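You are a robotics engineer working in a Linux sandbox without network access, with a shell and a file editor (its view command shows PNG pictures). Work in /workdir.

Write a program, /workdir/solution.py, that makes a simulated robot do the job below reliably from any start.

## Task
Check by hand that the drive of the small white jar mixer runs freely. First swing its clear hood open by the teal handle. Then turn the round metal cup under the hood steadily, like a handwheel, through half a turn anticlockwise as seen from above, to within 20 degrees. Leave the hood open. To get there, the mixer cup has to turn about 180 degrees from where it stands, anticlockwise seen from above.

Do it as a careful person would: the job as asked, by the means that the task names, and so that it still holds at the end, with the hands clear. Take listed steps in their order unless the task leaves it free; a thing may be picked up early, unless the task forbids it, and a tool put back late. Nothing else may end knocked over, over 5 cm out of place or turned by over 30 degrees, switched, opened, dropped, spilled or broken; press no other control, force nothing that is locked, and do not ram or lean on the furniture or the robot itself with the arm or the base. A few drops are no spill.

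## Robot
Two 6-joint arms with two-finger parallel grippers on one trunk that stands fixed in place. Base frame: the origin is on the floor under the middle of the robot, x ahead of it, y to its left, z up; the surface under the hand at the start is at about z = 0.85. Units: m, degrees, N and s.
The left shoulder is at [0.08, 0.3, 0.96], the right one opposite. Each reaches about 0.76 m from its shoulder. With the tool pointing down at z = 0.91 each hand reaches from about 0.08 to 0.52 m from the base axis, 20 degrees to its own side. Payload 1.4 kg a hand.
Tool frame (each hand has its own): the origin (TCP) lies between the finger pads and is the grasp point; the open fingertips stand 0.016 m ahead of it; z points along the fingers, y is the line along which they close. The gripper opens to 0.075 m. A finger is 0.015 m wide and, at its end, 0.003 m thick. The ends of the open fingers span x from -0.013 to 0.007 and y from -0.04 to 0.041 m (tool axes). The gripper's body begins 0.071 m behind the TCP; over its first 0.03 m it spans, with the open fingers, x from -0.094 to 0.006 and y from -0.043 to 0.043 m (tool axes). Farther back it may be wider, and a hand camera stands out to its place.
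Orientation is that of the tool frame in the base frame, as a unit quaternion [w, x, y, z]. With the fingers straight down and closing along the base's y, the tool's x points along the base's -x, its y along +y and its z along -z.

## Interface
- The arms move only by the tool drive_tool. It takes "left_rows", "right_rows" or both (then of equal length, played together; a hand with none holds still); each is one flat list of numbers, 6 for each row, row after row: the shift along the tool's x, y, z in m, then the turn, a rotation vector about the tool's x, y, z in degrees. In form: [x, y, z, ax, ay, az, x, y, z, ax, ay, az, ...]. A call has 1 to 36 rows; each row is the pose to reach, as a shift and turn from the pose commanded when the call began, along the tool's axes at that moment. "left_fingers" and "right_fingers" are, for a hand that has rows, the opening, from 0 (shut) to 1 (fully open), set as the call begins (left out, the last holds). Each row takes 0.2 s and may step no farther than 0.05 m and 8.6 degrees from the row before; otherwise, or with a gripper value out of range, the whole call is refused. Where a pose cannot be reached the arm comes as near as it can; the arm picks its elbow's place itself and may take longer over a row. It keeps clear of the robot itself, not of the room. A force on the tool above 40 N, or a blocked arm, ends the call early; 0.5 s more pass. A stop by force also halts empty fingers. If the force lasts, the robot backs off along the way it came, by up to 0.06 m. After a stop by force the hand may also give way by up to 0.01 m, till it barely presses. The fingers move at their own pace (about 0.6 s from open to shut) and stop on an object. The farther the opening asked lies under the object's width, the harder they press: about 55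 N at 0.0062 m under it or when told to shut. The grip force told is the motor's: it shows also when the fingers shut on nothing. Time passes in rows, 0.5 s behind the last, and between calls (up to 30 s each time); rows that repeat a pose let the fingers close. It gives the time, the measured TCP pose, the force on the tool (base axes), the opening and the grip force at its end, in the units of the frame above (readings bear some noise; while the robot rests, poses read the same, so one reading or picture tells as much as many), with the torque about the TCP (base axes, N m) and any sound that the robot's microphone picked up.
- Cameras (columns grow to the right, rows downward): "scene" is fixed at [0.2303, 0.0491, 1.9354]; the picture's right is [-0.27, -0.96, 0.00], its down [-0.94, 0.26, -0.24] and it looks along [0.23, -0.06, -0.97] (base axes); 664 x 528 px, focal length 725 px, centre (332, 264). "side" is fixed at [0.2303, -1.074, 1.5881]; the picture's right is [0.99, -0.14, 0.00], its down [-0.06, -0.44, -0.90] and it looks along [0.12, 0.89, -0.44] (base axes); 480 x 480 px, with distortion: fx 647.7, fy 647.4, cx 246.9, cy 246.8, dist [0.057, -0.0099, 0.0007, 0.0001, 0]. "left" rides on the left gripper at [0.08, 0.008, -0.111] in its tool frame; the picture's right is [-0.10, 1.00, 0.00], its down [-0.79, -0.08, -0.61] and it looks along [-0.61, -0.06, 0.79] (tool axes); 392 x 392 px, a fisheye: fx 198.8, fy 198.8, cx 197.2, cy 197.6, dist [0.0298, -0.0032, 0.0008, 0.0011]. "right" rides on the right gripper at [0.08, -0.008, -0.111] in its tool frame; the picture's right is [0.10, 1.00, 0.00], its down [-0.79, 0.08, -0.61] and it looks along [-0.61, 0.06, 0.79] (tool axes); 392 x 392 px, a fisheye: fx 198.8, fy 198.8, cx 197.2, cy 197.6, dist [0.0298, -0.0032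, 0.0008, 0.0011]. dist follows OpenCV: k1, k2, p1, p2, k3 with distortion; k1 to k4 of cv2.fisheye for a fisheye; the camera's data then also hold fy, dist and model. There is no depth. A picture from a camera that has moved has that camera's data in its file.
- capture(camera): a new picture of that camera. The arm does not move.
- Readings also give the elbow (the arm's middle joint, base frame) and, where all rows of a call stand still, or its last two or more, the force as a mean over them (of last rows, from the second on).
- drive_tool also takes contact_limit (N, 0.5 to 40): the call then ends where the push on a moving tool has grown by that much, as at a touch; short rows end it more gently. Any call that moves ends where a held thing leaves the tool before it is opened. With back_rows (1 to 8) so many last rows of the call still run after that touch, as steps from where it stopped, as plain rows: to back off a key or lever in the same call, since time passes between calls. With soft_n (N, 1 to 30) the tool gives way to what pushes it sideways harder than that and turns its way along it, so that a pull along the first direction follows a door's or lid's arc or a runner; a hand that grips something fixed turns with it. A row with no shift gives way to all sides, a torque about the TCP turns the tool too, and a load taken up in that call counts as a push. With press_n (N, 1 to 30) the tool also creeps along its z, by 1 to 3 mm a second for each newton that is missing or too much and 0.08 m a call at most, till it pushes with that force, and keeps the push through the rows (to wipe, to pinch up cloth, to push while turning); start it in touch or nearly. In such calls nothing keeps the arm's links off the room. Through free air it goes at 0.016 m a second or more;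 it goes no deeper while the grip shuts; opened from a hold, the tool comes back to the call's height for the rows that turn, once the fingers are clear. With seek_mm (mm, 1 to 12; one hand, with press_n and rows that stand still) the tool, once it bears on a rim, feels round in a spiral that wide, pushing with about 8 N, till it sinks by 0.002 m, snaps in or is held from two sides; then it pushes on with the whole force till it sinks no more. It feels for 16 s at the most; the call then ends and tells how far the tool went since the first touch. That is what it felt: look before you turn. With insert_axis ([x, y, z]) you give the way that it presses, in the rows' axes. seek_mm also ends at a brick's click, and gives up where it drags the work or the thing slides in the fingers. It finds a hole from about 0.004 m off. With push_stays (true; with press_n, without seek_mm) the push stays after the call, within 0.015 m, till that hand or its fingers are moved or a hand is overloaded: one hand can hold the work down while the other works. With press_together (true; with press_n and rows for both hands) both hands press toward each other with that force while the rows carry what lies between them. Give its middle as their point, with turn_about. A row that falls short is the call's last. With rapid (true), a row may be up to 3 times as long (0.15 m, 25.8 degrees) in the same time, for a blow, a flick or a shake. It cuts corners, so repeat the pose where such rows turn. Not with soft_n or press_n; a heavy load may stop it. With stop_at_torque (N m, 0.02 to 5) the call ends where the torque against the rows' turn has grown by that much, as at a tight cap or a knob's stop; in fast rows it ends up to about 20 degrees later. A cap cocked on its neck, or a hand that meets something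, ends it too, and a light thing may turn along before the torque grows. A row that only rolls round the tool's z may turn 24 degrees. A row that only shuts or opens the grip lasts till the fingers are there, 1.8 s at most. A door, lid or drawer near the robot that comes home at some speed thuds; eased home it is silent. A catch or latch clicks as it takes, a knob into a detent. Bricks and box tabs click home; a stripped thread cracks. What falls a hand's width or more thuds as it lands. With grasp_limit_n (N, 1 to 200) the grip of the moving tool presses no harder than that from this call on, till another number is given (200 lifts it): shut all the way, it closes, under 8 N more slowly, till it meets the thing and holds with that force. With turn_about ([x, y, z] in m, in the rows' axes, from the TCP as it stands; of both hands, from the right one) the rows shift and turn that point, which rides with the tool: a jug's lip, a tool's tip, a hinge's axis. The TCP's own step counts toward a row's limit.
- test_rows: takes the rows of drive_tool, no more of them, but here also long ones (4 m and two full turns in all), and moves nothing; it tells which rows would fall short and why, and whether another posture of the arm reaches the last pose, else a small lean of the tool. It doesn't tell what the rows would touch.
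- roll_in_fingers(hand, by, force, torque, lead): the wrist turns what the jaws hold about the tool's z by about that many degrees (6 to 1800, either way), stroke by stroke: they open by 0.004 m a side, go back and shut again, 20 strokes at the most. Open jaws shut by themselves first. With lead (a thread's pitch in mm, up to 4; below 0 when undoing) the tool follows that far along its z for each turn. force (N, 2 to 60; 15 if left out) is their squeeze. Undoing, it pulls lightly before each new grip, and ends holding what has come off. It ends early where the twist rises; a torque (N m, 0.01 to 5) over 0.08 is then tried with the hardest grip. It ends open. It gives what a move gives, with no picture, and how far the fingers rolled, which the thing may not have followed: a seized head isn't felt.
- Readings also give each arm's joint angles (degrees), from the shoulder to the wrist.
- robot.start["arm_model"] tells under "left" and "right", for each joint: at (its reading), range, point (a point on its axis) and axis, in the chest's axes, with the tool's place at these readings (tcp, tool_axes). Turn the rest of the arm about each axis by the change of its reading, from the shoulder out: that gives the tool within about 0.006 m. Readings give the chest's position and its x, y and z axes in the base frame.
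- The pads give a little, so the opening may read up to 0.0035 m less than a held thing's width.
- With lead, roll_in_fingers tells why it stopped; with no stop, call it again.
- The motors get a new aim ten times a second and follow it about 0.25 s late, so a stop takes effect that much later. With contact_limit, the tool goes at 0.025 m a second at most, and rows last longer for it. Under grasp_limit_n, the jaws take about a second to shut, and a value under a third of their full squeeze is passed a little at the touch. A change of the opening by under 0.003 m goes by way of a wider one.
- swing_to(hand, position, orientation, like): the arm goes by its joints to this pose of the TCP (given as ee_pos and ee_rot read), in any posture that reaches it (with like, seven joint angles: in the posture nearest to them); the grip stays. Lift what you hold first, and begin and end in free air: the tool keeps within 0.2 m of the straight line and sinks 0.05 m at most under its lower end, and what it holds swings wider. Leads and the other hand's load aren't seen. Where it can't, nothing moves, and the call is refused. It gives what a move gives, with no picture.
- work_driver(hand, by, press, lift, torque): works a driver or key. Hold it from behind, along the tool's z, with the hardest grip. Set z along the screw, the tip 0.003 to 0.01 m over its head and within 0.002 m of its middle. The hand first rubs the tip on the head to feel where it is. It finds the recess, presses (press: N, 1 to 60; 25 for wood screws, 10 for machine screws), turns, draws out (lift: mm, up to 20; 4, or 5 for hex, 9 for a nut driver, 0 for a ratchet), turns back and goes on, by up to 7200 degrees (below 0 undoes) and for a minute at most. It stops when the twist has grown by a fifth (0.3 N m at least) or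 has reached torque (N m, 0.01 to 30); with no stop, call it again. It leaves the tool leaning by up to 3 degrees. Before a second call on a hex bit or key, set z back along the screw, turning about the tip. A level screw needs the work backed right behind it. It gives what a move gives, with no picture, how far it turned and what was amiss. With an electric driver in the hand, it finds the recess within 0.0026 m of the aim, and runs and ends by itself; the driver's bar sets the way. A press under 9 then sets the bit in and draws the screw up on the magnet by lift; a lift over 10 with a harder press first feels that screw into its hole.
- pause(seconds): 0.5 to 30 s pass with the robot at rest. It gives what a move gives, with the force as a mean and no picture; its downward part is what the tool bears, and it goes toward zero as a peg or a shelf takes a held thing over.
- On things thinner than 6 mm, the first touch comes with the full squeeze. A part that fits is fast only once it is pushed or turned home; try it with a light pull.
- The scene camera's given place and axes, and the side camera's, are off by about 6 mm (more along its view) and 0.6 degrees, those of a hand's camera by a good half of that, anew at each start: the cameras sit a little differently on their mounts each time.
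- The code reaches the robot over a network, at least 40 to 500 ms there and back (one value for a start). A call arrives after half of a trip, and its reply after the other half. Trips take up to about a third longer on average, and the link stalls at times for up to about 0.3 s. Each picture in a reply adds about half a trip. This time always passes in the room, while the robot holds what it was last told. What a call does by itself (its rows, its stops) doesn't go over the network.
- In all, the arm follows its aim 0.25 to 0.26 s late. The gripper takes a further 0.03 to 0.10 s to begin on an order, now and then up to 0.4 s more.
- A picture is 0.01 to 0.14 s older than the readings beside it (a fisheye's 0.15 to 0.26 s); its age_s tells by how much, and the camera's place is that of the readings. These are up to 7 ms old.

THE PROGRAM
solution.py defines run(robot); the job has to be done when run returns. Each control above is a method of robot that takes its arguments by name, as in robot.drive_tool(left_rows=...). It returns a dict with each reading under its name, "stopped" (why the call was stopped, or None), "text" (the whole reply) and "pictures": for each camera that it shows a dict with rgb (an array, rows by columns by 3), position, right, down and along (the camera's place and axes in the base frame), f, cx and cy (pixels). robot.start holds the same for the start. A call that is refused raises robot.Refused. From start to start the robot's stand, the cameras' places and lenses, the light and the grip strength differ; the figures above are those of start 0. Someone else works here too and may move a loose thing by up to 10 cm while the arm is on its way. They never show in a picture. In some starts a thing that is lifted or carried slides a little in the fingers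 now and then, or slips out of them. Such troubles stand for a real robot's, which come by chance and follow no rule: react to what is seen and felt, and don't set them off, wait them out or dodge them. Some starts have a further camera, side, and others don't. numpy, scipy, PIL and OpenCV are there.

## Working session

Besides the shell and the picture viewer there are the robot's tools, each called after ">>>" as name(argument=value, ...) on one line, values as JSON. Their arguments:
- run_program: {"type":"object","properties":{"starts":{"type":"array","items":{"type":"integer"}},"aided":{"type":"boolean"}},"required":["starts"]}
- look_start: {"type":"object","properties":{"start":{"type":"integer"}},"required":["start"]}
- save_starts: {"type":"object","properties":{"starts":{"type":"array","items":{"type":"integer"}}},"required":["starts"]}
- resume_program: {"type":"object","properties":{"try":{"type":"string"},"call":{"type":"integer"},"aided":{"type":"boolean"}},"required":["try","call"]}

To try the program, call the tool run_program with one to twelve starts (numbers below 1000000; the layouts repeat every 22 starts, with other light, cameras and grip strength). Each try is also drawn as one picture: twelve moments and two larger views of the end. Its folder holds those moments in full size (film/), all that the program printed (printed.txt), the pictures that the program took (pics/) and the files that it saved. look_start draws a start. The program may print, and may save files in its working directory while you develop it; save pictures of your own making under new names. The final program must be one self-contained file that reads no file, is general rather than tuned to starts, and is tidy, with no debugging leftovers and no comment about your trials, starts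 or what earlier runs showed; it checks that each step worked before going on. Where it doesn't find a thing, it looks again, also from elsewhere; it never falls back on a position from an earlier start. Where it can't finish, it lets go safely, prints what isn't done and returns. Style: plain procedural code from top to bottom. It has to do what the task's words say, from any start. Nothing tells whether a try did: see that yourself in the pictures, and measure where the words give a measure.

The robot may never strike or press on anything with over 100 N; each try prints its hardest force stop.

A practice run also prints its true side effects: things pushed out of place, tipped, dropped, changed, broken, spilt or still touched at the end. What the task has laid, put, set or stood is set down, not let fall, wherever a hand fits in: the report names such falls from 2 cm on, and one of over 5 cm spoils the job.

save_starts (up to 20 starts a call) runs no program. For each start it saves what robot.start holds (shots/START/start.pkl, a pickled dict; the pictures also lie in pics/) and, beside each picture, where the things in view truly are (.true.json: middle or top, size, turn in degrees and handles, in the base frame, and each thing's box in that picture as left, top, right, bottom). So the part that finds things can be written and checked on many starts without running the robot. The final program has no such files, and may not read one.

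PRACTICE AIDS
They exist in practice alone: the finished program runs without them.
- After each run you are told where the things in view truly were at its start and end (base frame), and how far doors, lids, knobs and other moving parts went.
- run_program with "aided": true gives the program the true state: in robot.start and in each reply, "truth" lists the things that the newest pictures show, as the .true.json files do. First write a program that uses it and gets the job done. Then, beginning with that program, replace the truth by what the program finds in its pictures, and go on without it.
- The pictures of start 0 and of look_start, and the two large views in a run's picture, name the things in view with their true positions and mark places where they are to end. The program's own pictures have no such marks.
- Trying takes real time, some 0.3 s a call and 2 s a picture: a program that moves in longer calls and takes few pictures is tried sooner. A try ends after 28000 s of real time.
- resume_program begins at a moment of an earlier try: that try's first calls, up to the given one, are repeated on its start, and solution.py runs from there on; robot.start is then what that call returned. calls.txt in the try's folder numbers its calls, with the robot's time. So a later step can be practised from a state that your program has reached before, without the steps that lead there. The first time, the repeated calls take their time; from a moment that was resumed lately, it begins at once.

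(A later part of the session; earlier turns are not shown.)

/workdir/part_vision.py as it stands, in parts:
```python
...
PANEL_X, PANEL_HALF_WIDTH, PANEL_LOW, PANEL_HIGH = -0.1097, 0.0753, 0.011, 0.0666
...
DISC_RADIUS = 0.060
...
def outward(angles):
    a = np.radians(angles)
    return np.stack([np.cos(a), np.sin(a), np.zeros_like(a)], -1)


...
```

```bash
cd /workdir && wc solution.py && cat solution.py
```

```text
  748  4056 32506 solution.py
"""Open the jar mixer's hood by its handle, then turn its cup half a turn anticlockwise.

A pose is a pair (position, rotation matrix). The mixer's frame has its origin on the bench
under the cup, x from the front panel to the hinge, y to the left and z up.
"""
import cv2
import numpy as np
from scipy.ndimage import map_coordinates
from scipy.optimize import least_squares
from scipy.spatial.transform import Rotation

BENCH_Z = 0.85

# The mixer's shape, in its own frame (m, degrees).
BODY_HALF_WIDTH, BODY_BACK, BODY_TOP, BODY_ROUNDING = 0.085, 0.100, 0.0745, 0.0095
PANEL_X, PANEL_HALF_WIDTH, PANEL_LOW, PANEL_HIGH = -0.1097, 0.0753, 0.011, 0.0666
BLOCK_X, BLOCK_HALF_WIDTH = 0.074, 0.039
DISC_RADIUS = 0.060
CUP_RADIUS = 0.0237
HINGE = np.array([0.082, 0.0, 0.105])
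HANDLE = np.array([-0.089, 0.0, 0.135])
HANDLE_HALF_WIDTH, HANDLE_BEND, HANDLE_LEG, HANDLE_RADIUS = 0.025, 0.0125, 0.020, 0.0044
HOOD_TRAVEL = 80.0

# The hand, in the tool frame.
CAMERA_MOUNT = np.array([0.0806, 0.0074, -0.111])
FULL_OPENING = 0.075
FINGERS_DOWN = np.diag([-1.0, 1.0, -1.0])
SIDE = {"left": 1, "right": -1}
FINGERTIP = np.array([0.006, 0.039, 0.015])
MOST_LAG = np.array([0.015, 0.015, 0.015, 4, 4, 4])

# The doubt in a camera's pose before a picture sets it right: shift (m) and turn (degrees).
FIXED_DOUBT = [0.006, 0.006, 1e-4, 0.02, 0.02, 5]
HAND_DOUBT = [0.016, 0.016, 0.016, 4, 4, 4]
KNOWN_HAND_DOUBT = [0.008, 0.008, 0.008, 2, 2, 2]

# The grips.
BAR_IN_TOOL = np.array([-0.004, 0.0, 0.004])
HANDLE_OPENING = 0.028
CUP_GRIP = np.array([-0.004, 0.0, 0.097])
CUP_HOVER = np.array([-0.052, 0.0, 0.140])
CUP_DIP = 33.0
CUP_OPENING = 0.068
STROKE_MIDDLE, LONG_STROKE, SHORT_STROKE = -11.0, 60.0, 40.0

# The aims (degrees).
HOOD_OPEN = 73.0
HALF_TURN, TURN_TOLERANCE = 180.0, 8.0


# ---------------------------------------------------------------- geometry

def unit(v):
    return v / np.linalg.norm(v, axis=-1, keepdims=True)


def turn(vector):
    """Rotation matrix of a rotation vector in degrees."""
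    return Rotation.from_rotvec(vector, degrees=True).as_matrix()


def turn_vector(matrix):
    return Rotation.from_matrix(matrix).as_rotvec(degrees=True)


def about_y(angle):
    return turn([0, angle, 0])


def about_z(angle):
    return turn([0, 0, angle])


def wrapped(angle):
    return (angle + 180) % 360 - 180


def compose(a, b):
    return a[0] + a[1] @ b[0], a[1] @ b[1]


def inverse(pose):
    return -pose[1].T @ pose[0], pose[1].T


def difference(a, b):
    """The shift (m) and turn (degrees) that take pose b to pose a, in their common frame."""
    return np.r_[a[0] - b[0], turn_vector(a[1] @ b[1].T)]


def displaced(pose, change):
    return pose[0] + change[:3], turn(change[3:]) @ pose[1]


def on_hood(points, angle):
    """Where points of the shut hood lie when it is open by that angle."""
    return (points - HINGE) @ about_y(angle).T + HINGE


def outward(angles):
    a = np.radians(angles)
    return np.stack([np.cos(a), np.sin(a), np.zeros_like(a)], -1)


# ---------------------------------------------------------------- pictures

def camera_pose(picture):
    axes = np.array([picture["right"], picture["down"], picture["along"]], float).T
    return np.array(picture["position"], float), Rotation.from_matrix(axes).as_matrix()


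def pixels(picture, q):
    """Column and row of points given in the camera's axes."""
    if picture.get("model") == "fisheye":
        r = np.hypot(q[..., 0], q[..., 1]) + 1e-12
        a = np.arctan2(r, q[..., 2])
        k = picture["dist"]
        scale = a * (1 + k[0] * a**2 + k[1] * a**4 + k[2] * a**6 + k[3] * a**8) / r
        x, y = q[..., 0] * scale, q[..., 1] * scale
    else:
        depth = np.maximum(q[..., 2], 1e-3)
        x, y = q[..., 0] / depth, q[..., 1] / depth
        if picture.get("dist") is not None:
            k1, k2, p1, p2, k3 = picture["dist"]
            r2 = np.minimum(x * x + y * y, 2.0)
            gain = 1 + k1 * r2 + k2 * r2**2 + k3 * r2**3
            x, y = (x * gain + 2 * p1 * x * y + p2 * (r2 + 2 * x * x),
                    y * gain + 2 * p2 * x * y + p1 * (r2 + 2 * y * y))
    return np.stack([picture["f"] * x + picture["cx"],
                     picture.get("fy", picture["f"]) * y + picture["cy"]], -1)


def project(picture, camera, points):
    return pixels(picture, (points - camera[0]) @ camera[1])


def sample(image, at):
    return map_coordinates(image, [at[..., 1], at[..., 0]], order=1)


def with_layers(picture):
    """The picture with a brightness and a teal layer, both free of the colour cast."""
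    rgb = cv2.GaussianBlur(np.asarray(picture["rgb"], np.float32), (0, 0), 0.6)
    level = rgb.mean(2)
    plain = (level > np.percentile(level, 50)) & (rgb.max(2) < 245)
    cast = np.median(rgb[plain] / level[plain, None], 0) if plain.sum() > 100 else np.ones(3)
    red, green, blue = (rgb / cast).transpose(2, 0, 1)
    teal = 3 * (np.minimum(green, blue) - red) / (red + green + blue + 30)
    return dict(picture, bright=level / 255, teal=teal)


# ---------------------------------------------------------------- the mixer's outline

def handle_line(angle):
    """Points along the middle of the handle's tube, and its direction there."""
    straight = HANDLE_HALF_WIDTH - HANDLE_BEND
    bend = np.radians([22, 45, 68])
    x = np.r_[0, 0, 0, HANDLE_BEND * (1 - np.cos(bend)), np.linspace(HANDLE_BEND, HANDLE_LEG, 3)]
    y = np.r_[np.linspace(0.2, 1, 3) * straight, straight + HANDLE_BEND * np.sin(bend),
              [HANDLE_HALF_WIDTH] * 3]
    heading = np.r_[0, 0, 0, bend, [np.pi / 2] * 3]
    points = np.vstack([np.c_[x, s * y, 0 * x] for s in (1, -1)]) + HANDLE
    along = np.vstack([np.c_[np.sin(heading), s * np.cos(heading), 0 * x] for s in (1, -1)])
    return on_hood(points, angle), along @ about_y(angle).T


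def along_lines(*lines):
    """Points on lines given as (one end, other end, a direction, count), and that direction."""
    return (np.vstack([np.linspace(a, b, count) for a, b, _, count in lines]),
            np.vstack([np.tile(way, (count, 1)) for _, _, way, count in lines]).astype(float))


def behind_cup(points, eye):
    sight = points[:, None] + unit(eye - points)[:, None] * np.linspace(0, 0.15, 45)[:, None]
    return ((np.hypot(sight[..., 0], sight[..., 1]) < CUP_RADIUS + 0.003)
            & (sight[..., 2] < 0.11)).any(1)


def outline(eye, hood_angle):
    """The mixer's edges that face an eye: part name -> (points, outward way, way along)."""
    parts = {}
    out = outward(np.arange(0, 360, 6.0))
    points = out * DISC_RADIUS + [0, 0, BODY_TOP]
    keep = ~behind_cup(points, eye) & (unit(eye - points)[:, 2] > 0.08)
    parts["disc"] = points[keep], out[keep], np.cross(out[keep], [0, 0, 1])

    x, w = PANEL_X, PANEL_HALF_WIDTH
    points, out = along_lines(([x, -0.07, PANEL_HIGH], [x, 0.07, PANEL_HIGH], [0, 0, 1], 24),
                              ([x, w, 0.016], [x, w, 0.060], [0, 1, 0], 10),
                              ([x, -w, 0.016], [x, -w, 0.060], [0, -1, 0], 10))
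    keep = unit(eye - points)[:, 0] < -0.35
    parts["panel"] = points[keep], out[keep], np.cross(out[keep], [1, 0, 0])

    x, w = BLOCK_X, BLOCK_HALF_WIDTH - 0.004
    points, out = along_lines(([x, -w, BODY_TOP], [x, w, BODY_TOP], [-1, 0, 0], 12))
    keep = ~behind_cup(points, eye) & (hood_angle is None or hood_angle > 30)
    parts["block"] = points[keep], out[keep], np.cross(out[keep], [0, 0, 1])

    r = BODY_ROUNDING
    x, w, z = BODY_BACK - r, BODY_HALF_WIDTH - r, BODY_TOP - r
    points, face = along_lines(([-0.09, w, z], [0.08, w, z], [0, 1, 0], 16),
                               ([-0.09, -w, z], [0.08, -w, z], [0, -1, 0], 16),
                               ([x, 0.047, z], [x, 0.070, z], [1, 0, 0], 5),
                               ([x, -0.047, z], [x, -0.070, z], [1, 0, 0], 5))
    along = np.cross(face, [0, 0, 1])
    out = unit(np.cross(along, points - eye))
    out *= np.sign((out * (face + [0, 0, 1])).sum(1))[:, None]
    points = points + r * out
    keep = ~behind_cup(points, eye) & ((unit(eye - points) * face).sum(1) < -0.02)
    parts["body"] = points[keep], out[keep], along[keep]

    bearing = np.degrees(np.arctan2(eye[1], eye[0]))
    spread = np.degrees(np.arccos(CUP_RADIUS / max(np.hypot(eye[0], eye[1]), CUP_RADIUS)))
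    out = np.repeat(outward(bearing + np.array([spread, -spread])), 5, 0)
    up = np.tile([0.0, 0, 1], (10, 1))
    heights = np.tile(np.linspace(0.080, 0.098, 5), 2)[:, None]
    parts["cup"] = out * CUP_RADIUS + up * heights, out, up

    if hood_angle is not None:
        points, along = handle_line(hood_angle)
        out = unit(np.cross(along, points - eye))
        out, along = np.vstack([out, -out]), np.vstack([along, along])
        parts["handle"] = np.vstack([points, points]) + HANDLE_RADIUS * out, out, along
    return parts


# Per part: the layer in which its edge shows, and whether that rises or falls outward.
EDGE_LOOK = {"disc": ("bright", 1), "panel": ("bright", 1), "block": ("bright", 1),
             "body": ("bright", -1), "cup": ("teal", 1), "handle": ("teal", -1)}


def match_edges(picture, camera, hood_angle, reach):
    """For the outline's points, the best edge within reach pixels across the outline.

    Returns part name -> (points, their edges' pixels, the outline's normals there), and
    part name -> how many of its points lie in the picture.
    """
    steps = np.arange(-reach, reach + 0.01, 0.25)
    height, width = picture["teal"].shape
    found, in_view = {}, {}
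    for name, (points, out, along) in outline(camera[0], hood_angle).items():
        at = project(picture, camera, points)
        keep = ((at > 6) & (at < [width - 7, height - 7])).all(1)
        points, out, along, at = points[keep], out[keep], along[keep], at[keep]
        normal = unit(project(picture, camera, points + 1e-4 * along) - at)[:, ::-1] * [-1, 1]
        outside = project(picture, camera, points + 1e-4 * out) - at
        normal *= np.sign((normal * outside).sum(1))[:, None]
        line = at[:, None] + steps[:, None] * normal[:, None]
        layer, sign = EDGE_LOOK[name]
        step = normal[:, None]
        strength = sign * (sample(picture[layer], line + step) - sample(picture[layer], line - step))
        if name in ("disc", "panel", "block"):
            inner, outer = (sample(picture["teal"], line + s * step) for s in (-2.5, 2.5))
            strength *= inner > 0.04 + 0.7 * np.maximum(outer, 0)
        best = strength.argmax(1)
        index = np.arange(len(points))
        clear = (strength[index, best] > 0.06) & (best > 0) & (best < len(steps) - 1)
        found[name] = points[clear], line[index, best][clear], normal[clear]
        in_view[name] = len(points)
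    return found, in_view


def edge_misses(picture, camera, points, edges, normals):
    return ((project(picture, camera, points) - edges) * normals).sum(1)


def moved_camera(camera, pivot, change):
    """The camera after a turn about the pivot and a shift; change may hold many rows."""
    rotation = turn(change[..., 3:])
    return pivot + change[..., :3] + rotation @ (camera[0] - pivot), rotation @ camera[1]


def teal_contrast(picture, cameras, hood_angle, blur):
    """For many camera poses, how much tealer the picture is inside the outline than outside."""
    teal = cv2.GaussianBlur(np.clip(picture["teal"], 0, 0.35), (0, 0), blur)
    eye = np.median(cameras[0], 0)
    parts = outline(eye, hood_angle)
    score = 0
    for name in ("disc", "panel", "handle"):
        if name in parts and len(parts[name][0]):
            points, out, _ = parts[name]
            for depth, sign in ((-0.0045, 1), (0.006, -1)):
                q = ((points + depth * out) - cameras[0][:, None]) @ cameras[1]
                score = score + sign * sample(teal, pixels(picture, q)).sum(1)
    return score


def fit_camera(picture, camera, pivot, spread, hood_angle):
    """Correct a camera's pose in the mixer's frame so that the outline lies on the picture.

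    spread is the doubt in the given pose: a shift (m) and a turn (degrees) about the pivot.
    Returns the pose and, for each part, how many outline points lie on an edge and in view.
    """
    spread = np.array(spread, float)
    random = np.random.default_rng(0)
    change, cover = np.zeros(6), np.diag(spread**2)
    for blur in (4, 3, 3, 2, 2, 1.5, 1.5, 1):
        trials = random.multivariate_normal(change, cover, 1500)
        score = teal_contrast(picture, moved_camera(camera, pivot, trials), hood_angle, blur)
        best = trials[np.argsort(score - 0.1 * ((trials / spread)**2).sum(1))[-40:]]
        change, cover = best.mean(0), 1.5 * np.cov(best.T) + np.diag((0.03 * spread)**2)

    for reach in (5, 4, 3, 2, 2):
        found, _ = match_edges(picture, moved_camera(camera, pivot, change), hood_angle, reach)
        edges = [np.vstack(column) for column in zip(*found.values())]
        for _ in range(5):
            miss = edge_misses(picture, moved_camera(camera, pivot, change), *edges)
            slope = np.array([edge_misses(picture, moved_camera(camera, pivot, change + nudge), *edges)
                              - miss for nudge in np.diag(1e-3 * spread)]).T / 1e-3
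            weighted = slope.T / (1 + (4 * miss / reach)**2)
            change = change - spread * np.linalg.solve(weighted @ slope + np.eye(6),
                                                       weighted @ miss + change / spread)
    camera = moved_camera(camera, pivot, change)
    found, in_view = match_edges(picture, camera, hood_angle, 3)
    on_edges = {name: (abs(edge_misses(picture, camera, *found[name])) < 1).sum() for name in found}
    return camera, {name: np.array([on_edges[name], in_view[name]]) for name in found}


def well_shown(support, names, count, share):
    """Whether at least that many of these parts' points, and that share, lie on edges."""
    on_edges, in_view = sum(support[name] for name in names if name in support)
    return on_edges >= max(count, share * in_view)


def hood_angle_in(picture, camera):
    """The hood's angle, from where its handle shows; None if it does not."""
    angles = np.arange(-4, HOOD_TRAVEL + 8, 0.5)
    scores = []
    for angle in angles:
        points, along = handle_line(angle)
        out = 1.9 * HANDLE_RADIUS * unit(np.cross(along, points - camera[0]))
        middle, one, other = (sample(picture["teal"], project(picture, camera, points + s * out))
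                              for s in (0, 1, -1))
        scores.append(np.mean(middle - (one + other) / 2))
    best = int(np.argmax(scores))
    return float(angles[best]) if scores[best] > 0.1 else None


def find_mixer(picture, spread):
    """The mixer's pose in the base frame and its hood's angle, or None if it does not show.

    spread is the doubt in the camera's pose, as for fit_camera.
    """
    camera = camera_pose(picture)
    teal = cv2.GaussianBlur(np.clip(picture["teal"], 0, 0.35), (0, 0), 1.5)
    places = np.mgrid[0.2:0.85:0.005, -0.6:0.6:0.005].reshape(2, -1).T
< truncated lines 350-398 >
.../ 0.005]

    fit = least_squares(misses, np.zeros(3), x_scale=0.005)
    return (mount[0] + fit.x, mount[1]) if fit.cost < 15 else None


def mark_in(picture, camera):
    """The bearing of the dark mark on the cup's side, or None if it does not show."""
    angles = np.degrees(np.arctan2(camera[0][1], camera[0][0])) + np.arange(-76, 77)
    points = CUP_RADIUS * outward(angles)[:, None] + np.linspace([0, 0, 0.084], [0, 0, 0.098], 9)
    profile = np.median(sample(picture["bright"], project(picture, camera, points)), 1)
    profile = np.convolve(profile, np.ones(5) / 5, "same")
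    darkness = 1 - profile[14:-14] / (np.minimum(profile[2:-26], profile[26:-2]) + 0.01)
    best = darkness.argmax()
    return float(angles[14 + best]) if darkness[best] > 0.25 else None


# ---------------------------------------------------------------- moving

class Trouble(Exception):
    """A step that did not work."""


def read_pose(reply, hand):
    w, x, y, z = reply[hand + "_ee_rot"]
    return np.array(reply[hand + "_ee_pos"]), Rotation.from_quat([x, y, z, w]).as_matrix()


def take_picture(robot, camera):
    return with_layers(robot.capture(camera=camera)["pictures"][camera])


def new_arm(robot, hand):
    """What is known of one arm.

    command is the pose last commanded, lag how far that lies beyond the pose read, error how
    far the pose read lies from the true one, and mount the camera's pose in the tool frame.
    """
    pose = read_pose(robot.start, hand)
    axes = pose[1].T @ camera_pose(robot.start["pictures"][hand])[1]
    return {"hand": hand, "pose": pose, "command": pose, "lag": np.zeros(6), "error": np.zeros(6),
            "mount": (CAMERA_MOUNT * [1, SIDE[hand], 1], axes),
            "opening": robot.start[hand + "_opening"], "at_mixer": False}


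def drive(robot, arm, commands, opening=None, **limits):
    """Command these poses (base frame), one each 0.2 s."""
    hand = arm["hand"]
    if opening is not None:
        limits[hand + "_fingers"] = min(opening / FULL_OPENING, 1.0)
    for first in range(0, len(commands), 36):
        part = commands[first:first + 36]
        steps = [compose(inverse(arm["command"]), pose) for pose in part]
        rows = [float(v) for shift, rotation in steps for v in (*shift, *turn_vector(rotation))]
        reply = robot.drive_tool(**{hand + "_rows": rows}, **limits)
        arm["pose"], arm["opening"] = read_pose(reply, hand), reply[hand + "_opening"]
        short = [key for key in reply if key.startswith(hand + " hand out of reach")]
        if reply["stopped"] or short:
            arm["command"] = displaced(arm["pose"], arm["lag"])
            raise Trouble(f"the {hand} arm stopped: {reply['stopped'] or reply[short[0]]}")
        arm["command"] = part[-1]


def glide(robot, arm, command, speed, opening=None):
    """Go straight to a commanded pose at about that speed (m/s)."""
    change = difference(command, arm["command"])
    count = int(max(np.linalg.norm(change[:3]) / (0.2 * speed),
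                    np.linalg.norm(change[3:]) / min(8, 60 * speed))) + 1
    poses = [displaced(arm["command"], change * (k + 1) / count) for k in range(count)]
    drive(robot, arm, poses + poses[-1:], opening)


def reading_for(arm, mixer, pose):
    """What the arm reads when the tool is truly at this pose of the mixer's frame."""
    return displaced(compose(mixer, pose), arm["error"])


def command_for(arm, mixer, pose):
    return displaced(reading_for(arm, mixer, pose), arm["lag"])


def true_pose(arm, mixer):
    return compose(inverse(mixer), displaced(arm["pose"], -arm["error"]))


def go_to(robot, arm, mixer, pose, speed=0.1, opening=None, within=None):
    """Go to a pose of the mixer's frame; with within (m), make up for the joints' softness."""
    arm["at_mixer"] = True
    glide(robot, arm, command_for(arm, mixer, pose), speed, opening)
    for _ in range(6 if within else 0):
        miss = difference(reading_for(arm, mixer, pose), arm["pose"])
        if np.linalg.norm(miss[:3]) < within and np.linalg.norm(miss[3:]) < 1:
            break
        if np.linalg.norm(miss[:3]) > 0.02:
            raise Trouble(f"the {arm['hand']} arm is held up")
        arm["lag"] = np.clip(arm["lag"] + 0.8 * miss, -MOST_LAG, MOST_LAG)
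        glide(robot, arm, command_for(arm, mixer, pose), speed)


def set_fingers(robot, arm, opening, **limits):
    drive(robot, arm, [arm["command"]] * 6, opening, **limits)


def check_grip(arm, width, name):
    if abs(arm["opening"] - width) > 0.006:
        raise Trouble(f"the fingers do not hold the {name}")


def look(robot, arm, mixer, hood_angle=None):
    """Find the tool's true pose from its camera, and so the error of the arm's readings.

    Returns the picture and the camera's pose in the mixer's frame.
    """
    tool = true_pose(arm, mixer)
    guess = compose(tool, arm["mount"])
    for spread in (KNOWN_HAND_DOUBT if arm["error"].any() else HAND_DOUBT, HAND_DOUBT):
        picture = take_picture(robot, arm["hand"])
        camera, support = fit_camera(picture, guess, tool[0], spread, hood_angle)
        if (well_shown(support, ["disc"], 20, 0.65)
                and well_shown(support, ["panel", "block", "body"], 8, 0.35)):
            tool = compose(camera, inverse(arm["mount"]))
            arm["error"] = difference(arm["pose"], compose(mixer, tool))
            return picture, camera
    raise Trouble(f"the {arm['hand']} camera does not show the mixer where it was")


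# ---------------------------------------------------------------- poses

def pointing(bearing, dip):
    """The tool's axes with the fingers closing level, pointing that way and that far down."""
    return about_z(bearing) @ about_y(dip - 90) @ FINGERS_DOWN


def backed_off(pose, distance):
    return pose[0] - distance * pose[1][:, 2], pose[1]


def handle_pose(hand, angle):
    """The tool pinching the handle's bar from above and below, the hood open by that angle."""
    side = SIDE[hand]
    axes = about_y(22) @ pointing(-15 * side, 0) @ about_z(-90 * side)
    return on_hood(HANDLE, angle) - axes @ BAR_IN_TOOL, axes


def cup_pose(bearing):
    """The tool with its pads on the cup's sides."""
    return about_z(bearing) @ CUP_GRIP, pointing(bearing, CUP_DIP)


def hover_pose(bearing):
    """The tool before and above the cup, clear of it and of the open hood."""
    return about_z(bearing) @ CUP_HOVER, pointing(bearing, CUP_DIP)


def aside_pose(hand):
    """A pose in the base frame that leaves the mixer in view."""
    return np.array([0.38, 0.27 * SIDE[hand], BENCH_Z + 0.17]), pointing(-15 * SIDE[hand], 55)


def lookout_pose(hand):
    """A pose in the base frame from which the hand's camera overlooks the bench."""
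    return np.array([0.37, 0.18 * SIDE[hand], BENCH_Z + 0.28]), pointing(-35 * SIDE[hand], 45)


# ---------------------------------------------------------------- the job

def nearer_arm(arms, mixer):
    return arms["left" if mixer[0][1] > 0 else "right"]


def get_ready(robot, arm):
    """Lift the hand aside, and find on the way just how its camera sits."""
    mount = None
    for pose in (backed_off(arm["command"], 0.07), aside_pose(arm["hand"])):
        glide(robot, arm, pose, 0.12, FULL_OPENING)
        mount = mount or mount_by_fingertips(take_picture(robot, arm["hand"]), arm["mount"])
    arm["mount"] = mount or arm["mount"]


def withdraw(robot, arm):
    """Let go of whatever is held, draw the fingers back along themselves and go aside."""
    if arm["at_mixer"]:
        if arm["opening"] < CUP_OPENING - 0.003:
            set_fingers(robot, arm, arm["opening"] + 0.018)
        glide(robot, arm, backed_off(arm["command"], 0.04), 0.03)
        position, axes = backed_off(arm["command"], 0.04)
        arm["at_mixer"] = False
        glide(robot, arm, (position - [0.03, 0, 0], axes), 0.1)
    if np.linalg.norm(arm["command"][0] - aside_pose(arm["hand"])[0]) > 0.001:
        glide(robot, arm, aside_pose(arm["hand"]), 0.12, FULL_OPENING)


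def survey(robot, arms, cameras):
    """The mixer's pose and its hood's angle, from the first of these cameras that shows it."""
    for name in cameras:
        if name in arms:
            glide(robot, arms[name], lookout_pose(name), 0.12)
            found = find_mixer(take_picture(robot, name), HAND_DOUBT)
            withdraw(robot, arms[name])
        else:
            found = find_mixer(take_picture(robot, name), FIXED_DOUBT)
        if found:
            for arm in arms.values():
                arm["error"] = np.zeros(6)
            return found
    raise Trouble("no camera shows the mixer")


def open_hood(robot, arm, mixer):
    """Pinch the handle and carry it along its arc till the hood stands open."""
    hand = arm["hand"]
    go_to(robot, arm, mixer, backed_off(handle_pose(hand, 0), 0.09))
    angle = hood_angle_in(*look(robot, arm, mixer))
    if angle is None:
        raise Trouble("the hood's handle does not show")
    angle = 0.0 if angle < 3 else min(angle, HOOD_TRAVEL - 2)
    grip = handle_pose(hand, angle)
    for distance, opening in ((0.045, FULL_OPENING), (0.02, HANDLE_OPENING)):
        go_to(robot, arm, mixer, backed_off(grip, distance), 0.05, opening, within=0.003)
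        if angle < 30:
            look(robot, arm, mixer, angle)
    go_to(robot, arm, mixer, grip, 0.025, within=0.002)
    set_fingers(robot, arm, 0, grasp_limit_n=12)
    swing = np.linspace(angle, HOOD_TRAVEL, int((HOOD_TRAVEL - angle) / 2) + 1)[1:]
    for first in range(0, len(swing), 10):
        check_grip(arm, 2 * HANDLE_RADIUS, "handle")
        poses = [handle_pose(hand, a) for a in swing[first:first + 10]]
        drive(robot, arm, [command_for(arm, mixer, pose) for pose in poses])
    check_grip(arm, 2 * HANDLE_RADIUS, "handle")
    withdraw(robot, arm)


def check_hood(job, angle, least):
    """Put the hood back on the list if it is seen to stand open by less than that."""
    if angle is not None and angle < least:
        job["hood open"] = False
        raise Trouble(f"the hood stands at only {angle:.0f} degrees")


def sight_mark(robot, arms, mixer):
    """The bearing of the cup's mark, sought with each of these hands from its own side."""
    for arm in arms:
        for bearing in (-45, -20):
            go_to(robot, arm, mixer, backed_off(hover_pose(bearing * SIDE[arm["hand"]]), 0.05))
            mark = mark_in(*look(robot, arm, mixer))
            if mark is not None:
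                break
        withdraw(robot, arm)
        if mark is not None:
            return mark
    return None


def check_turn(robot, arms, mixer, job):
    """Set the count of the cup's turn right by where its mark stands now."""
    mark = None
    if job["first mark"] is not None:
        mark = sight_mark(robot, [arms["left"], arms["right"]], mixer)
    if mark is None:
        print("The cup's mark does not show; its turn is known from the wrist alone.")
    else:
        job["turned"] += wrapped(mark - job["first mark"] - job["turned"])


def turn_stroke(robot, arm, mixer, job, angle):
    """Grip the cup, turn it evenly by that angle and let go; count the turn in the job."""
    middle = STROKE_MIDDLE * SIDE[arm["hand"]]
    first, last = middle - angle / 2, middle + angle / 2
    go_to(robot, arm, mixer, hover_pose(last), 0.08, within=0.005)
    look(robot, arm, mixer)
    last_error = arm["error"]
    go_to(robot, arm, mixer, hover_pose(first), 0.08, within=0.005)
    look(robot, arm, mixer)
    go_to(robot, arm, mixer, backed_off(cup_pose(first), 0.025), 0.04, CUP_OPENING, within=0.003)
    look(robot, arm, mixer)
    first_error = arm["error"]
    go_to(robot, arm, mixer, cup_pose(first), 0.025, within=0.002)
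    set_fingers(robot, arm, 0, grasp_limit_n=30)
    check_grip(arm, 2 * CUP_RADIUS, "cup")
    before = true_pose(arm, mixer)
    commands = []
    for share in np.linspace(0, 1, int(abs(angle) / 3) + 2)[1:]:
        arm["error"] = first_error + share * (last_error - first_error)
        commands.append(command_for(arm, mixer, cup_pose(first + share * angle)))
    try:
        drive(robot, arm, commands + commands[-1:])
    finally:
        job["turned"] += difference(true_pose(arm, mixer), before)[5]
    check_grip(arm, 2 * CUP_RADIUS, "cup")
    set_fingers(robot, arm, CUP_OPENING)
    go_to(robot, arm, mixer, backed_off(cup_pose(last), 0.02), 0.04)


def turn_cup(robot, arms, mixer, job, stroke):
    """Turn the cup in strokes of at most that angle, till its mark shows half a turn."""
    arm = nearer_arm(arms, mixer)
    if job["turned"] == 0:
        job["first mark"] = sight_mark(robot, [arms["right"], arms["left"]], mixer)
    for _ in range(3):
        if abs(HALF_TURN - job["turned"]) > TURN_TOLERANCE:
            go_to(robot, arm, mixer, backed_off(hover_pose(0), 0.08))
            check_hood(job, hood_angle_in(*look(robot, arm, mixer)), HOOD_OPEN - 15)
            for remaining in range(int(np.ceil(abs(HALF_TURN - job["turned"]) / stroke)), 0, -1):
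                angle = (HALF_TURN - job["turned"]) / remaining
                turn_stroke(robot, arm, mixer, job, np.clip(angle, -stroke - 2, stroke + 2))
            withdraw(robot, arm)
        check_turn(robot, arms, mixer, job)
        if abs(HALF_TURN - job["turned"]) <= TURN_TOLERANCE:
            return
    raise Trouble("the cup does not follow the fingers")


def do_job(robot, arms, job, cameras, stroke):
    """Do the steps that are still to do, and check each."""
    for arm in arms.values():
        withdraw(robot, arm)
    mixer, hood_angle = survey(robot, arms, cameras)
    if not job["hood open"]:
        open_hood(robot, nearer_arm(arms, mixer), mixer)
        job["hood open"] = True
        mixer, hood_angle = survey(robot, arms, cameras)
    check_hood(job, hood_angle, HOOD_OPEN)
    if not job["cup turned"]:
        turn_cup(robot, arms, mixer, job, stroke)
        job["cup turned"] = True
        check_hood(job, survey(robot, arms, cameras)[1], HOOD_OPEN)


def attempt(robot, step, *arguments):
    """Run a step and tell whether it worked; print why if it did not."""
    try:
        step(robot, *arguments)
        return True
    except (Trouble, robot.Refused) as trouble:
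        print(f"Trouble: {trouble}.")
        return False


def run(robot):
    arms = {hand: new_arm(robot, hand) for hand in SIDE}
    job = {"hood open": False, "cup turned": False, "turned": 0.0, "first mark": None}
    for arm in arms.values():
        attempt(robot, get_ready, arm)
    cameras, stroke = ["scene", "left", "right"], LONG_STROKE
    for _ in range(5):
        if attempt(robot, do_job, arms, job, cameras, stroke):
            break
        cameras, stroke = cameras[1:] + cameras[:1], SHORT_STROKE
    for arm in arms.values():
        attempt(robot, withdraw, arm)
    print("The hood is open." if job["hood open"] else "Not done: the hood is not open.")
    print(f"{'The' if job['cup turned'] else 'Not done: the'} cup has turned by "
          f"{job['turned']:.0f} of {HALF_TURN:.0f} degrees.")
```

```bash
cd /workdir && grep -n "PANEL_LOW" part_*.py; sed -n 345,402p solution.py
```

```text
part_vision.py:17:PANEL_X, PANEL_HALF_WIDTH, PANEL_LOW, PANEL_HIGH = -0.1097, 0.0753, 0.011, 0.0666
part_vision_old.py:17:PANEL_X, PANEL_HALF_WIDTH, PANEL_LOW, PANEL_HIGH = -0.1097, 0.0753, 0.011, 0.0666
    camera = camera_pose(picture)
    teal = cv2.GaussianBlur(np.clip(picture["teal"], 0, 0.35), (0, 0), 1.5)
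    places = np.mgrid[0.2:0.85:0.005, -0.6:0.6:0.005].reshape(2, -1).T
    places = np.c_[places, np.full(len(places), BENCH_Z)]

    ring = DISC_RADIUS * outward(np.arange(0, 360, 15.0))
    middles = places[:, None] + [0, 0, BODY_TOP]
    inside, outside = (sample(teal, project(picture, camera, middles + size * ring))
                       for size in (0.85, 1.15))
    score = np.sort(inside - outside, 1)[:, 3:16].mean(1)
    others = ["panel", "block", "body", "handle"]
    for _ in range(4):
        place = places[score.argmax()]
        score[np.linalg.norm(places - place, axis=1) < 0.03] = -1
        fits = []
        for yaw in range(-40, 41, 8):
            guess = compose(inverse((place, about_z(yaw))), camera)
            fits.append(fit_camera(picture, guess, np.zeros(3), spread, hood_angle_in(picture, guess)))
        seen, _ = max(fits, key=lambda fit: sum(on_edges for on_edges, _ in fit[1].values()))
        seen, support = fit_camera(picture, seen, np.zeros(3), spread, hood_angle_in(picture, seen))
        if well_shown(support, ["disc"], 20, 0.35) and well_shown(support, others, 18, 0.3):
            rotation = about_z(turn_vector(camera[1] @ seen[1].T)[2])
            x, y, _ = camera[0] - rotation @ seen[0]
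            return (np.array([x, y, BENCH_Z]), rotation), hood_angle_in(picture, seen)
    return None


def fingertip_in(picture, near):
    """The pixel of the dark finger's end that lies near that pixel, or None."""
    zoom = 4
    corner = np.round(near).astype(int) - 18
    patch = picture["bright"][corner[1]:corner[1] + 44, corner[0]:corner[0] + 36]
    patch = cv2.resize(patch, None, fx=zoom, fy=zoom)
    finger, ground = np.percentile(patch[-8 * zoom:], 10), np.median(patch[:8 * zoom])
    _, labels = cv2.connectedComponents((patch < 0.6 * finger + 0.4 * ground).astype(np.uint8))
    rows, columns = np.nonzero(labels == np.bincount(labels[-1], minlength=2)[1:].argmax() + 1)
    if ground < 1.6 * finger or not len(rows) or rows.min() == 0:
        return None
    end = np.array([columns[rows < rows.min() + 2 * zoom].mean(), rows.min()])
    return corner + (end + 0.5) / zoom - 0.5


def mount_by_fingertips(picture, mount):
    """A hand camera's pose in the tool frame, set by where the open fingertips show, or None."""
    tips = np.array([FINGERTIP * [1, -1, 1], FINGERTIP])
    seen = [fingertip_in(picture, near) for near in project(picture, mount, tips)]
    if any(tip is None for tip in seen):
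        return None

    def misses(shift):
        miss = project(picture, (mount[0] + shift, mount[1]), tips) - seen
        return np.r_[miss.ravel() / 0.5, shift / 0.005]

    fit = least_squares(misses, np.zeros(3), x_scale=0.005)
    return (mount[0] + fit.x, mount[1]) if fit.cost < 15 else None


def mark_in(picture, camera):
```

```bash
cd /workdir && python - <<'E'
s=open('part_vision.py').read()
s=s.replace("PANEL_X, PANEL_HALF_WIDTH, PANEL_LOW, PANEL_HIGH = -0.1097, 0.0753, 0.011, 0.0666","PANEL_X, PANEL_HALF_WIDTH, PANEL_HIGH = -0.1097, 0.0753, 0.0666")
s=s.replace("    ring = DISC_RADIUS * outward(np.arange(0, 360, 15.0))\n    middles","    # The teal disc round the cup has to stand out on most sides, not just on a few.\n    ring = DISC_RADIUS * outward(np.arange(0, 360, 15.0))\n    middles")
open('part_vision.py','w').write(s)
E
cat part_vision.py part_motion.py > dev.py; grep -v "# DEBUG" dev.py > solution.py; python -c "import solution"; python -m pyflakes solution.py 2>/dev/null; grep -n -i "debug\|pickle\|open(" solution.py; md5sum solution.py; cp solution.py final_v1.py
```

```text
beba614aed1eaab11494b20b4cb8646c  solution.py
```

>>> run_program(starts=[101,202,303,404,505,606,707,808,909,1010,1111,1212])

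```text
start 101: the program ran to its end; ended at 157 s after 86 calls; force stops 0; side effects: none; picture: runs/008_start101/film.png
truly, at the start (base frame, m): mixer hood middle [0.55, -0.045, 0.977], turned to -0.0 degrees (shut 0.0, open 80.0); mixer cup middle [0.55, -0.045, 0.94], turned to -0.0 degrees (shut 0.0, open 360.0); sponge middle [0.57, -0.4, 0.866]; mixer time dial middle [0.429, -0.094, 0.888], turned to 0.0 degrees (shut 0.0, open 90.0); crucible middle [0.583, 0.205, 0.872], turned -90.0 degrees; firing tray middle [0.585, 0.18, 0.857], turned -92.0 degrees; jar mixer cord middle [0.606, -0.205, 0.863]; crucible middle [0.583, 0.16, 0.872], turned -53.0 degrees; mixer start button middle [0.434, -0.053, 0.89], slid to -0.0 (shut 0.0, open 0.004); jar mixer plug middle [0.663, -0.26, 0.945], turned -90.0 degrees; next button middle [0.652, 0.27, 1.018], slid to -0.0 (shut 0.0, open 0.004); cell light switch middle [0.647, 0.215, 1.016], turned to 90.0 degrees (shut 0.0, open 90.0); jar mixer middle [0.545, -0.045, 0.9], turned -90.0 degrees; cell power switch middle [0.648, 0.16, 1.016], turned to 90.0 degrees (shut 0.0, open 90.0); emergency stop button middle [0.63, 0.16, 1.093], slid to 0.0 (shut 0.0, open 0.008); cleaner spray bottle middle [0.715, -0.422, 0.985], turned 0.0 degrees
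truly, at the end (base frame, m): mixer hood middle [0.64, -0.045, 1.039], turned to 79.9 degrees (shut 0.0, open 80.0); mixer cup middle [0.55, -0.045, 0.94], turned to 176.2 degrees (shut 0.0, open 360.0); mixer time dial middle [0.429, -0.094, 0.888], turned to 0.0 degrees (shut 0.0, open 90.0); crucible middle [0.583, 0.205, 0.872], turned -90.0 degrees; mixer start button middle [0.434, -0.053, 0.89], slid to -0.0 (shut 0.0, open 0.004); crucible middle [0.583, 0.16, 0.872], turned -53.0 degrees; next button middle [0.652, 0.27, 1.018], slid to -0.0 (shut 0.0, open 0.004); cell light switch middle [0.647, 0.215, 1.016], turned to 90.0 degrees (shut 0.0, open 90.0); firing tray middle [0.585, 0.18, 0.857], turned -92.0 degrees; back button middle [0.652, 0.325, 1.018], slid to -0.0 (shut 0.0, open 0.004); sponge middle [0.57, -0.4, 0.866]; emergency stop button middle [0.63, 0.16, 1.093], slid to 0.0 (shut 0.0, open 0.008); jar mixer cord middle [0.606, -0.205, 0.863]; jar mixer plug middle [0.663, -0.26, 0.945], turned -90.0 degrees; cell power switch middle [0.648, 0.16, 1.016], turned to 90.0 degrees (shut 0.0, open 90.0); jar mixer middle [0.545, -0.045, 0.9], turned -90.0 degrees
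truly, parts that move: mixer hood turns from 0 (shut) to 80 (open) degrees: -0 at the start, -0 to 79.9 on the way, 79.9 at the end; mixer cup turns from 0 (shut) to 360 (open) degrees: -0 at the start, -0 to 176.2 on the way, 176.2 at the end; mixer time dial turns from 0 (shut) to 90 (open) degrees: 0 at the start, 0 to 0 on the way, 0 at the end; mixer start button slides from 0 (shut) to 4 (open) mm: -0 at the start, -0 to -0 on the way, -0 at the end; next button slides from 0 (shut) to 4 (open) mm: -0 at the start, -0 to -0 on the way, -0 at the end; cell light switch turns from 0 (shut) to 90 (open) degrees: 90 at the start, 90 to 90 on the way, 90 at the end; cell power switch turns from 0 (shut) to 90 (open) degrees: 90 at the start, 90 to 90 on the way, 90 at the end; emergency stop button slides from 0 (shut) to 8 (open) mm: 0 at the start, 0 to 0 on the way, 0 at the end
The hood is open.
The cup has turned by 176 of 180 degrees.

start 202: the program ran to its end; ended at 208 s after 114 calls; force stops 0; side effects: none; picture: runs/008_start202/film.png
truly, at the start (base frame, m): mixer hood middle [0.55, -0.045, 0.977], turned to -0.0 degrees (shut 0.0, open 80.0); mixer cup middle [0.55, -0.045, 0.94], turned to -0.0 degrees (shut 0.0, open 360.0); sponge middle [0.57, -0.4, 0.866]; crucible middle [0.583, 0.205, 0.872], turned -90.0 degrees; mixer time dial middle [0.429, -0.094, 0.888], turned to 0.0 degrees (shut 0.0, open 90.0); firing tray middle [0.585, 0.18, 0.857], turned -92.0 degrees; jar mixer cord middle [0.606, -0.205, 0.863]; crucible middle [0.583, 0.16, 0.872], turned -53.0 degrees; mixer start button middle [0.434, -0.053, 0.89], slid to -0.0 (shut 0.0, open 0.004); jar mixer plug middle [0.663, -0.26, 0.945], turned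 -90.0 degrees; cell light switch middle [0.647, 0.215, 1.016], turned to 90.0 degrees (shut 0.0, open 90.0); jar mixer middle [0.545, -0.045, 0.9], turned -90.0 degrees; cell power switch middle [0.648, 0.16, 1.016], turned to 90.0 degrees (shut 0.0, open 90.0); emergency stop button middle [0.63, 0.16, 1.093], slid to 0.0 (shut 0.0, open 0.008); cleaner spray bottle middle [0.715, -0.422, 0.985], turned 0.0 degrees; cleaner spray bottle trigger middle [0.678, -0.422, 1.075], turned to -0.0 degrees (shut 0.0, open 20.0)
truly, at the end (base frame, m): mixer hood middle [0.638, -0.045, 1.039], turned to 79.2 degrees (shut 0.0, open 80.0); mixer cup middle [0.55, -0.045, 0.94], turned to 180.7 degrees (shut 0.0, open 360.0); mixer time dial middle [0.429, -0.094, 0.888], turned to 0.0 degrees (shut 0.0, open 90.0); mixer start button middle [0.434, -0.053, 0.89], slid to -0.0 (shut 0.0, open 0.004); crucible middle [0.583, 0.205, 0.872], turned -90.0 degrees; crucible middle [0.583, 0.16, 0.872], turned -53.0 degrees; next button middle [0.652, 0.27, 1.018], slid to -0.0 (shut 0.0, open 0.004); cell light switch middle [0.647, 0.215, 1.016], turned to 90.0 degrees (shut 0.0, open 90.0); firing tray middle [0.585, 0.18, 0.857], turned -92.0 degrees; sponge middle [0.57, -0.4, 0.866]; back button middle [0.652, 0.325, 1.018], slid to -0.0 (shut 0.0, open 0.004); jar mixer cord middle [0.606, -0.205, 0.863]; jar mixer plug middle [0.663, -0.26, 0.945], turned -90.0 degrees; emergency stop button middle [0.63, 0.16, 1.093], slid to 0.0 (shut 0.0, open 0.008); cell power switch middle [0.648, 0.16, 1.016], turned to 90.0 degrees (shut 0.0, open 90.0); jar mixer middle [0.545, -0.045, 0.9], turned -90.0 degrees
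truly, parts that move: mixer hood turns from 0 (shut) to 80 (open) degrees: -0 at the start, -0 to 79.2 on the way, 79.2 at the end; mixer cup turns from 0 (shut) to 360 (open) degrees: -0 at the start, -0.2 to 180.7 on the way, 180.7 at the end; mixer time dial turns from 0 (shut) to 90 (open) degrees: 0 at the start, 0 to 0 on the way, 0 at the end; mixer start button slides from 0 (shut) to 4 (open) mm: -0 at the start, -0 to -0 on the way, -0 at the end; cell light switch turns from 0 (shut) to 90 (open) degrees: 90 at the start, 90 to 90 on the way, 90 at the end; cell power switch turns from 0 (shut) to 90 (open) degrees: 90 at the start, 90 to 90 on the way, 90 at the end; emergency stop button slides from 0 (shut) to 8 (open) mm: 0 at the start, 0 to 0 on the way, 0 at the end; cleaner spray bottle trigger turns from 0 (shut) to 20 (open) degrees: -0 at the start, -0 to -0 on the way, -0 at the end
The hood is open.
The cup has turned by 177 of 180 degrees.

start 303: the program ran to its end; ended at 171 s after 85 calls; force stops 0; side effects: none; picture: runs/008_start303/film.png
truly, at the start (base frame, m): mixer hood middle [0.55, 0.005, 0.977], turned to -0.0 degrees (shut 0.0, open 80.0); mixer cup middle [0.55, 0.005, 0.94], turned to -0.0 degrees (shut 0.0, open 360.0); sponge middle [0.57, -0.35, 0.866]; crucible middle [0.583, 0.255, 0.872], turned -90.0 degrees; firing tray middle [0.585, 0.23, 0.857], turned -92.0 degrees; crucible middle [0.583, 0.21, 0.872], turned -53.0 degrees; jar mixer cord middle [0.606, -0.155, 0.863]; mixer time dial middle [0.429, -0.044, 0.888], turned to 0.0 degrees (shut 0.0, open 90.0); jar mixer plug middle [0.663, -0.21, 0.945], turned -90.0 degrees; cell light switch middle [0.647, 0.265, 1.016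], turned to 90.0 degrees (shut 0.0, open 90.0); next button middle [0.652, 0.32, 1.018], slid to -0.0 (shut 0.0, open 0.004); back button middle [0.652, 0.375, 1.018], slid to -0.0 (shut 0.0, open 0.004); cell power switch middle [0.648, 0.21, 1.016], turned to 90.0 degrees (shut 0.0, open 90.0); mixer start button middle [0.434, -0.003, 0.89], slid to -0.0 (shut 0.0, open 0.004); emergency stop button middle [0.63, 0.21, 1.093], slid to 0.0 (shut 0.0, open 0.008); cleaner spray bottle middle [0.715, -0.372, 0.985], turned 0.0 degrees
truly, at the end (base frame, m): mixer hood middle [0.639, 0.005, 1.039], turned to 79.5 degrees (shut 0.0, open 80.0); mixer cup middle [0.55, 0.005, 0.94], turned to 183.6 degrees (shut 0.0, open 360.0); crucible middle [0.583, 0.255, 0.872], turned -90.0 degrees; sponge middle [0.57, -0.35, 0.866]; crucible middle [0.583, 0.21, 0.872], turned -53.0 degrees; mixer time dial middle [0.429, -0.044, 0.888], turned to 0.0 degrees (shut 0.0, open 90.0); firing tray middle [0.585, 0.23, 0.857], turned -92.0 degrees; emergency stop button middle [0.63, 0.21, 1.093], slid to 0.0 (shut 0.0, open 0.008); cell light switch middle [0.647, 0.265, 1.016], turned to 90.0 degrees (shut 0.0, open 90.0); cell power switch middle [0.648, 0.21, 1.016], turned to 90.0 degrees (shut 0.0, open 90.0); next button middle [0.652, 0.32, 1.018], slid to -0.0 (shut 0.0, open 0.004); jar mixer plug middle [0.663, -0.21, 0.945], turned -90.0 degrees; back button middle [0.652, 0.375, 1.018], slid to -0.0 (shut 0.0, open 0.004); jar mixer cord middle [0.606, -0.155, 0.863]; mixer start button middle [0.434, -0.003, 0.89], slid to -0.0 (shut 0.0, open 0.004); jar mixer middle [0.545, 0.005, 0.9], turned -90.0 degrees
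truly, parts that move: mixer hood turns from 0 (shut) to 80 (open) degrees: -0 at the start, -0 to 79.5 on the way, 79.5 at the end; mixer cup turns from 0 (shut) to 360 (open) degrees: -0 at the start, -0 to 183.7 on the way, 183.6 at the end; mixer time dial turns from 0 (shut) to 90 (open) degrees: 0 at the start, 0 to 0 on the way, 0 at the end; cell light switch turns from 0 (shut) to 90 (open) degrees: 90 at the start, 90 to 90 on the way, 90 at the end; next button slides from 0 (shut) to 4 (open) mm: -0 at the start, -0 to -0 on the way, -0 at the end; back button slides from 0 (shut) to 4 (open) mm: -0 at the start, -0 to -0 on the way, -0 at the end; cell power switch turns from 0 (shut) to 90 (open) degrees: 90 at the start, 90 to 90 on the way, 90 at the end; mixer start button slides from 0 (shut) to 4 (open) mm: -0 at the start, -0 to -0 on the way, -0 at the end
The hood is open.
The cup has turned by 182 of 180 degrees.

start 404: the program ran to its end; ended at 151 s after 84 calls; force stops 0; side effects: none; picture: runs/008_start404/film.png
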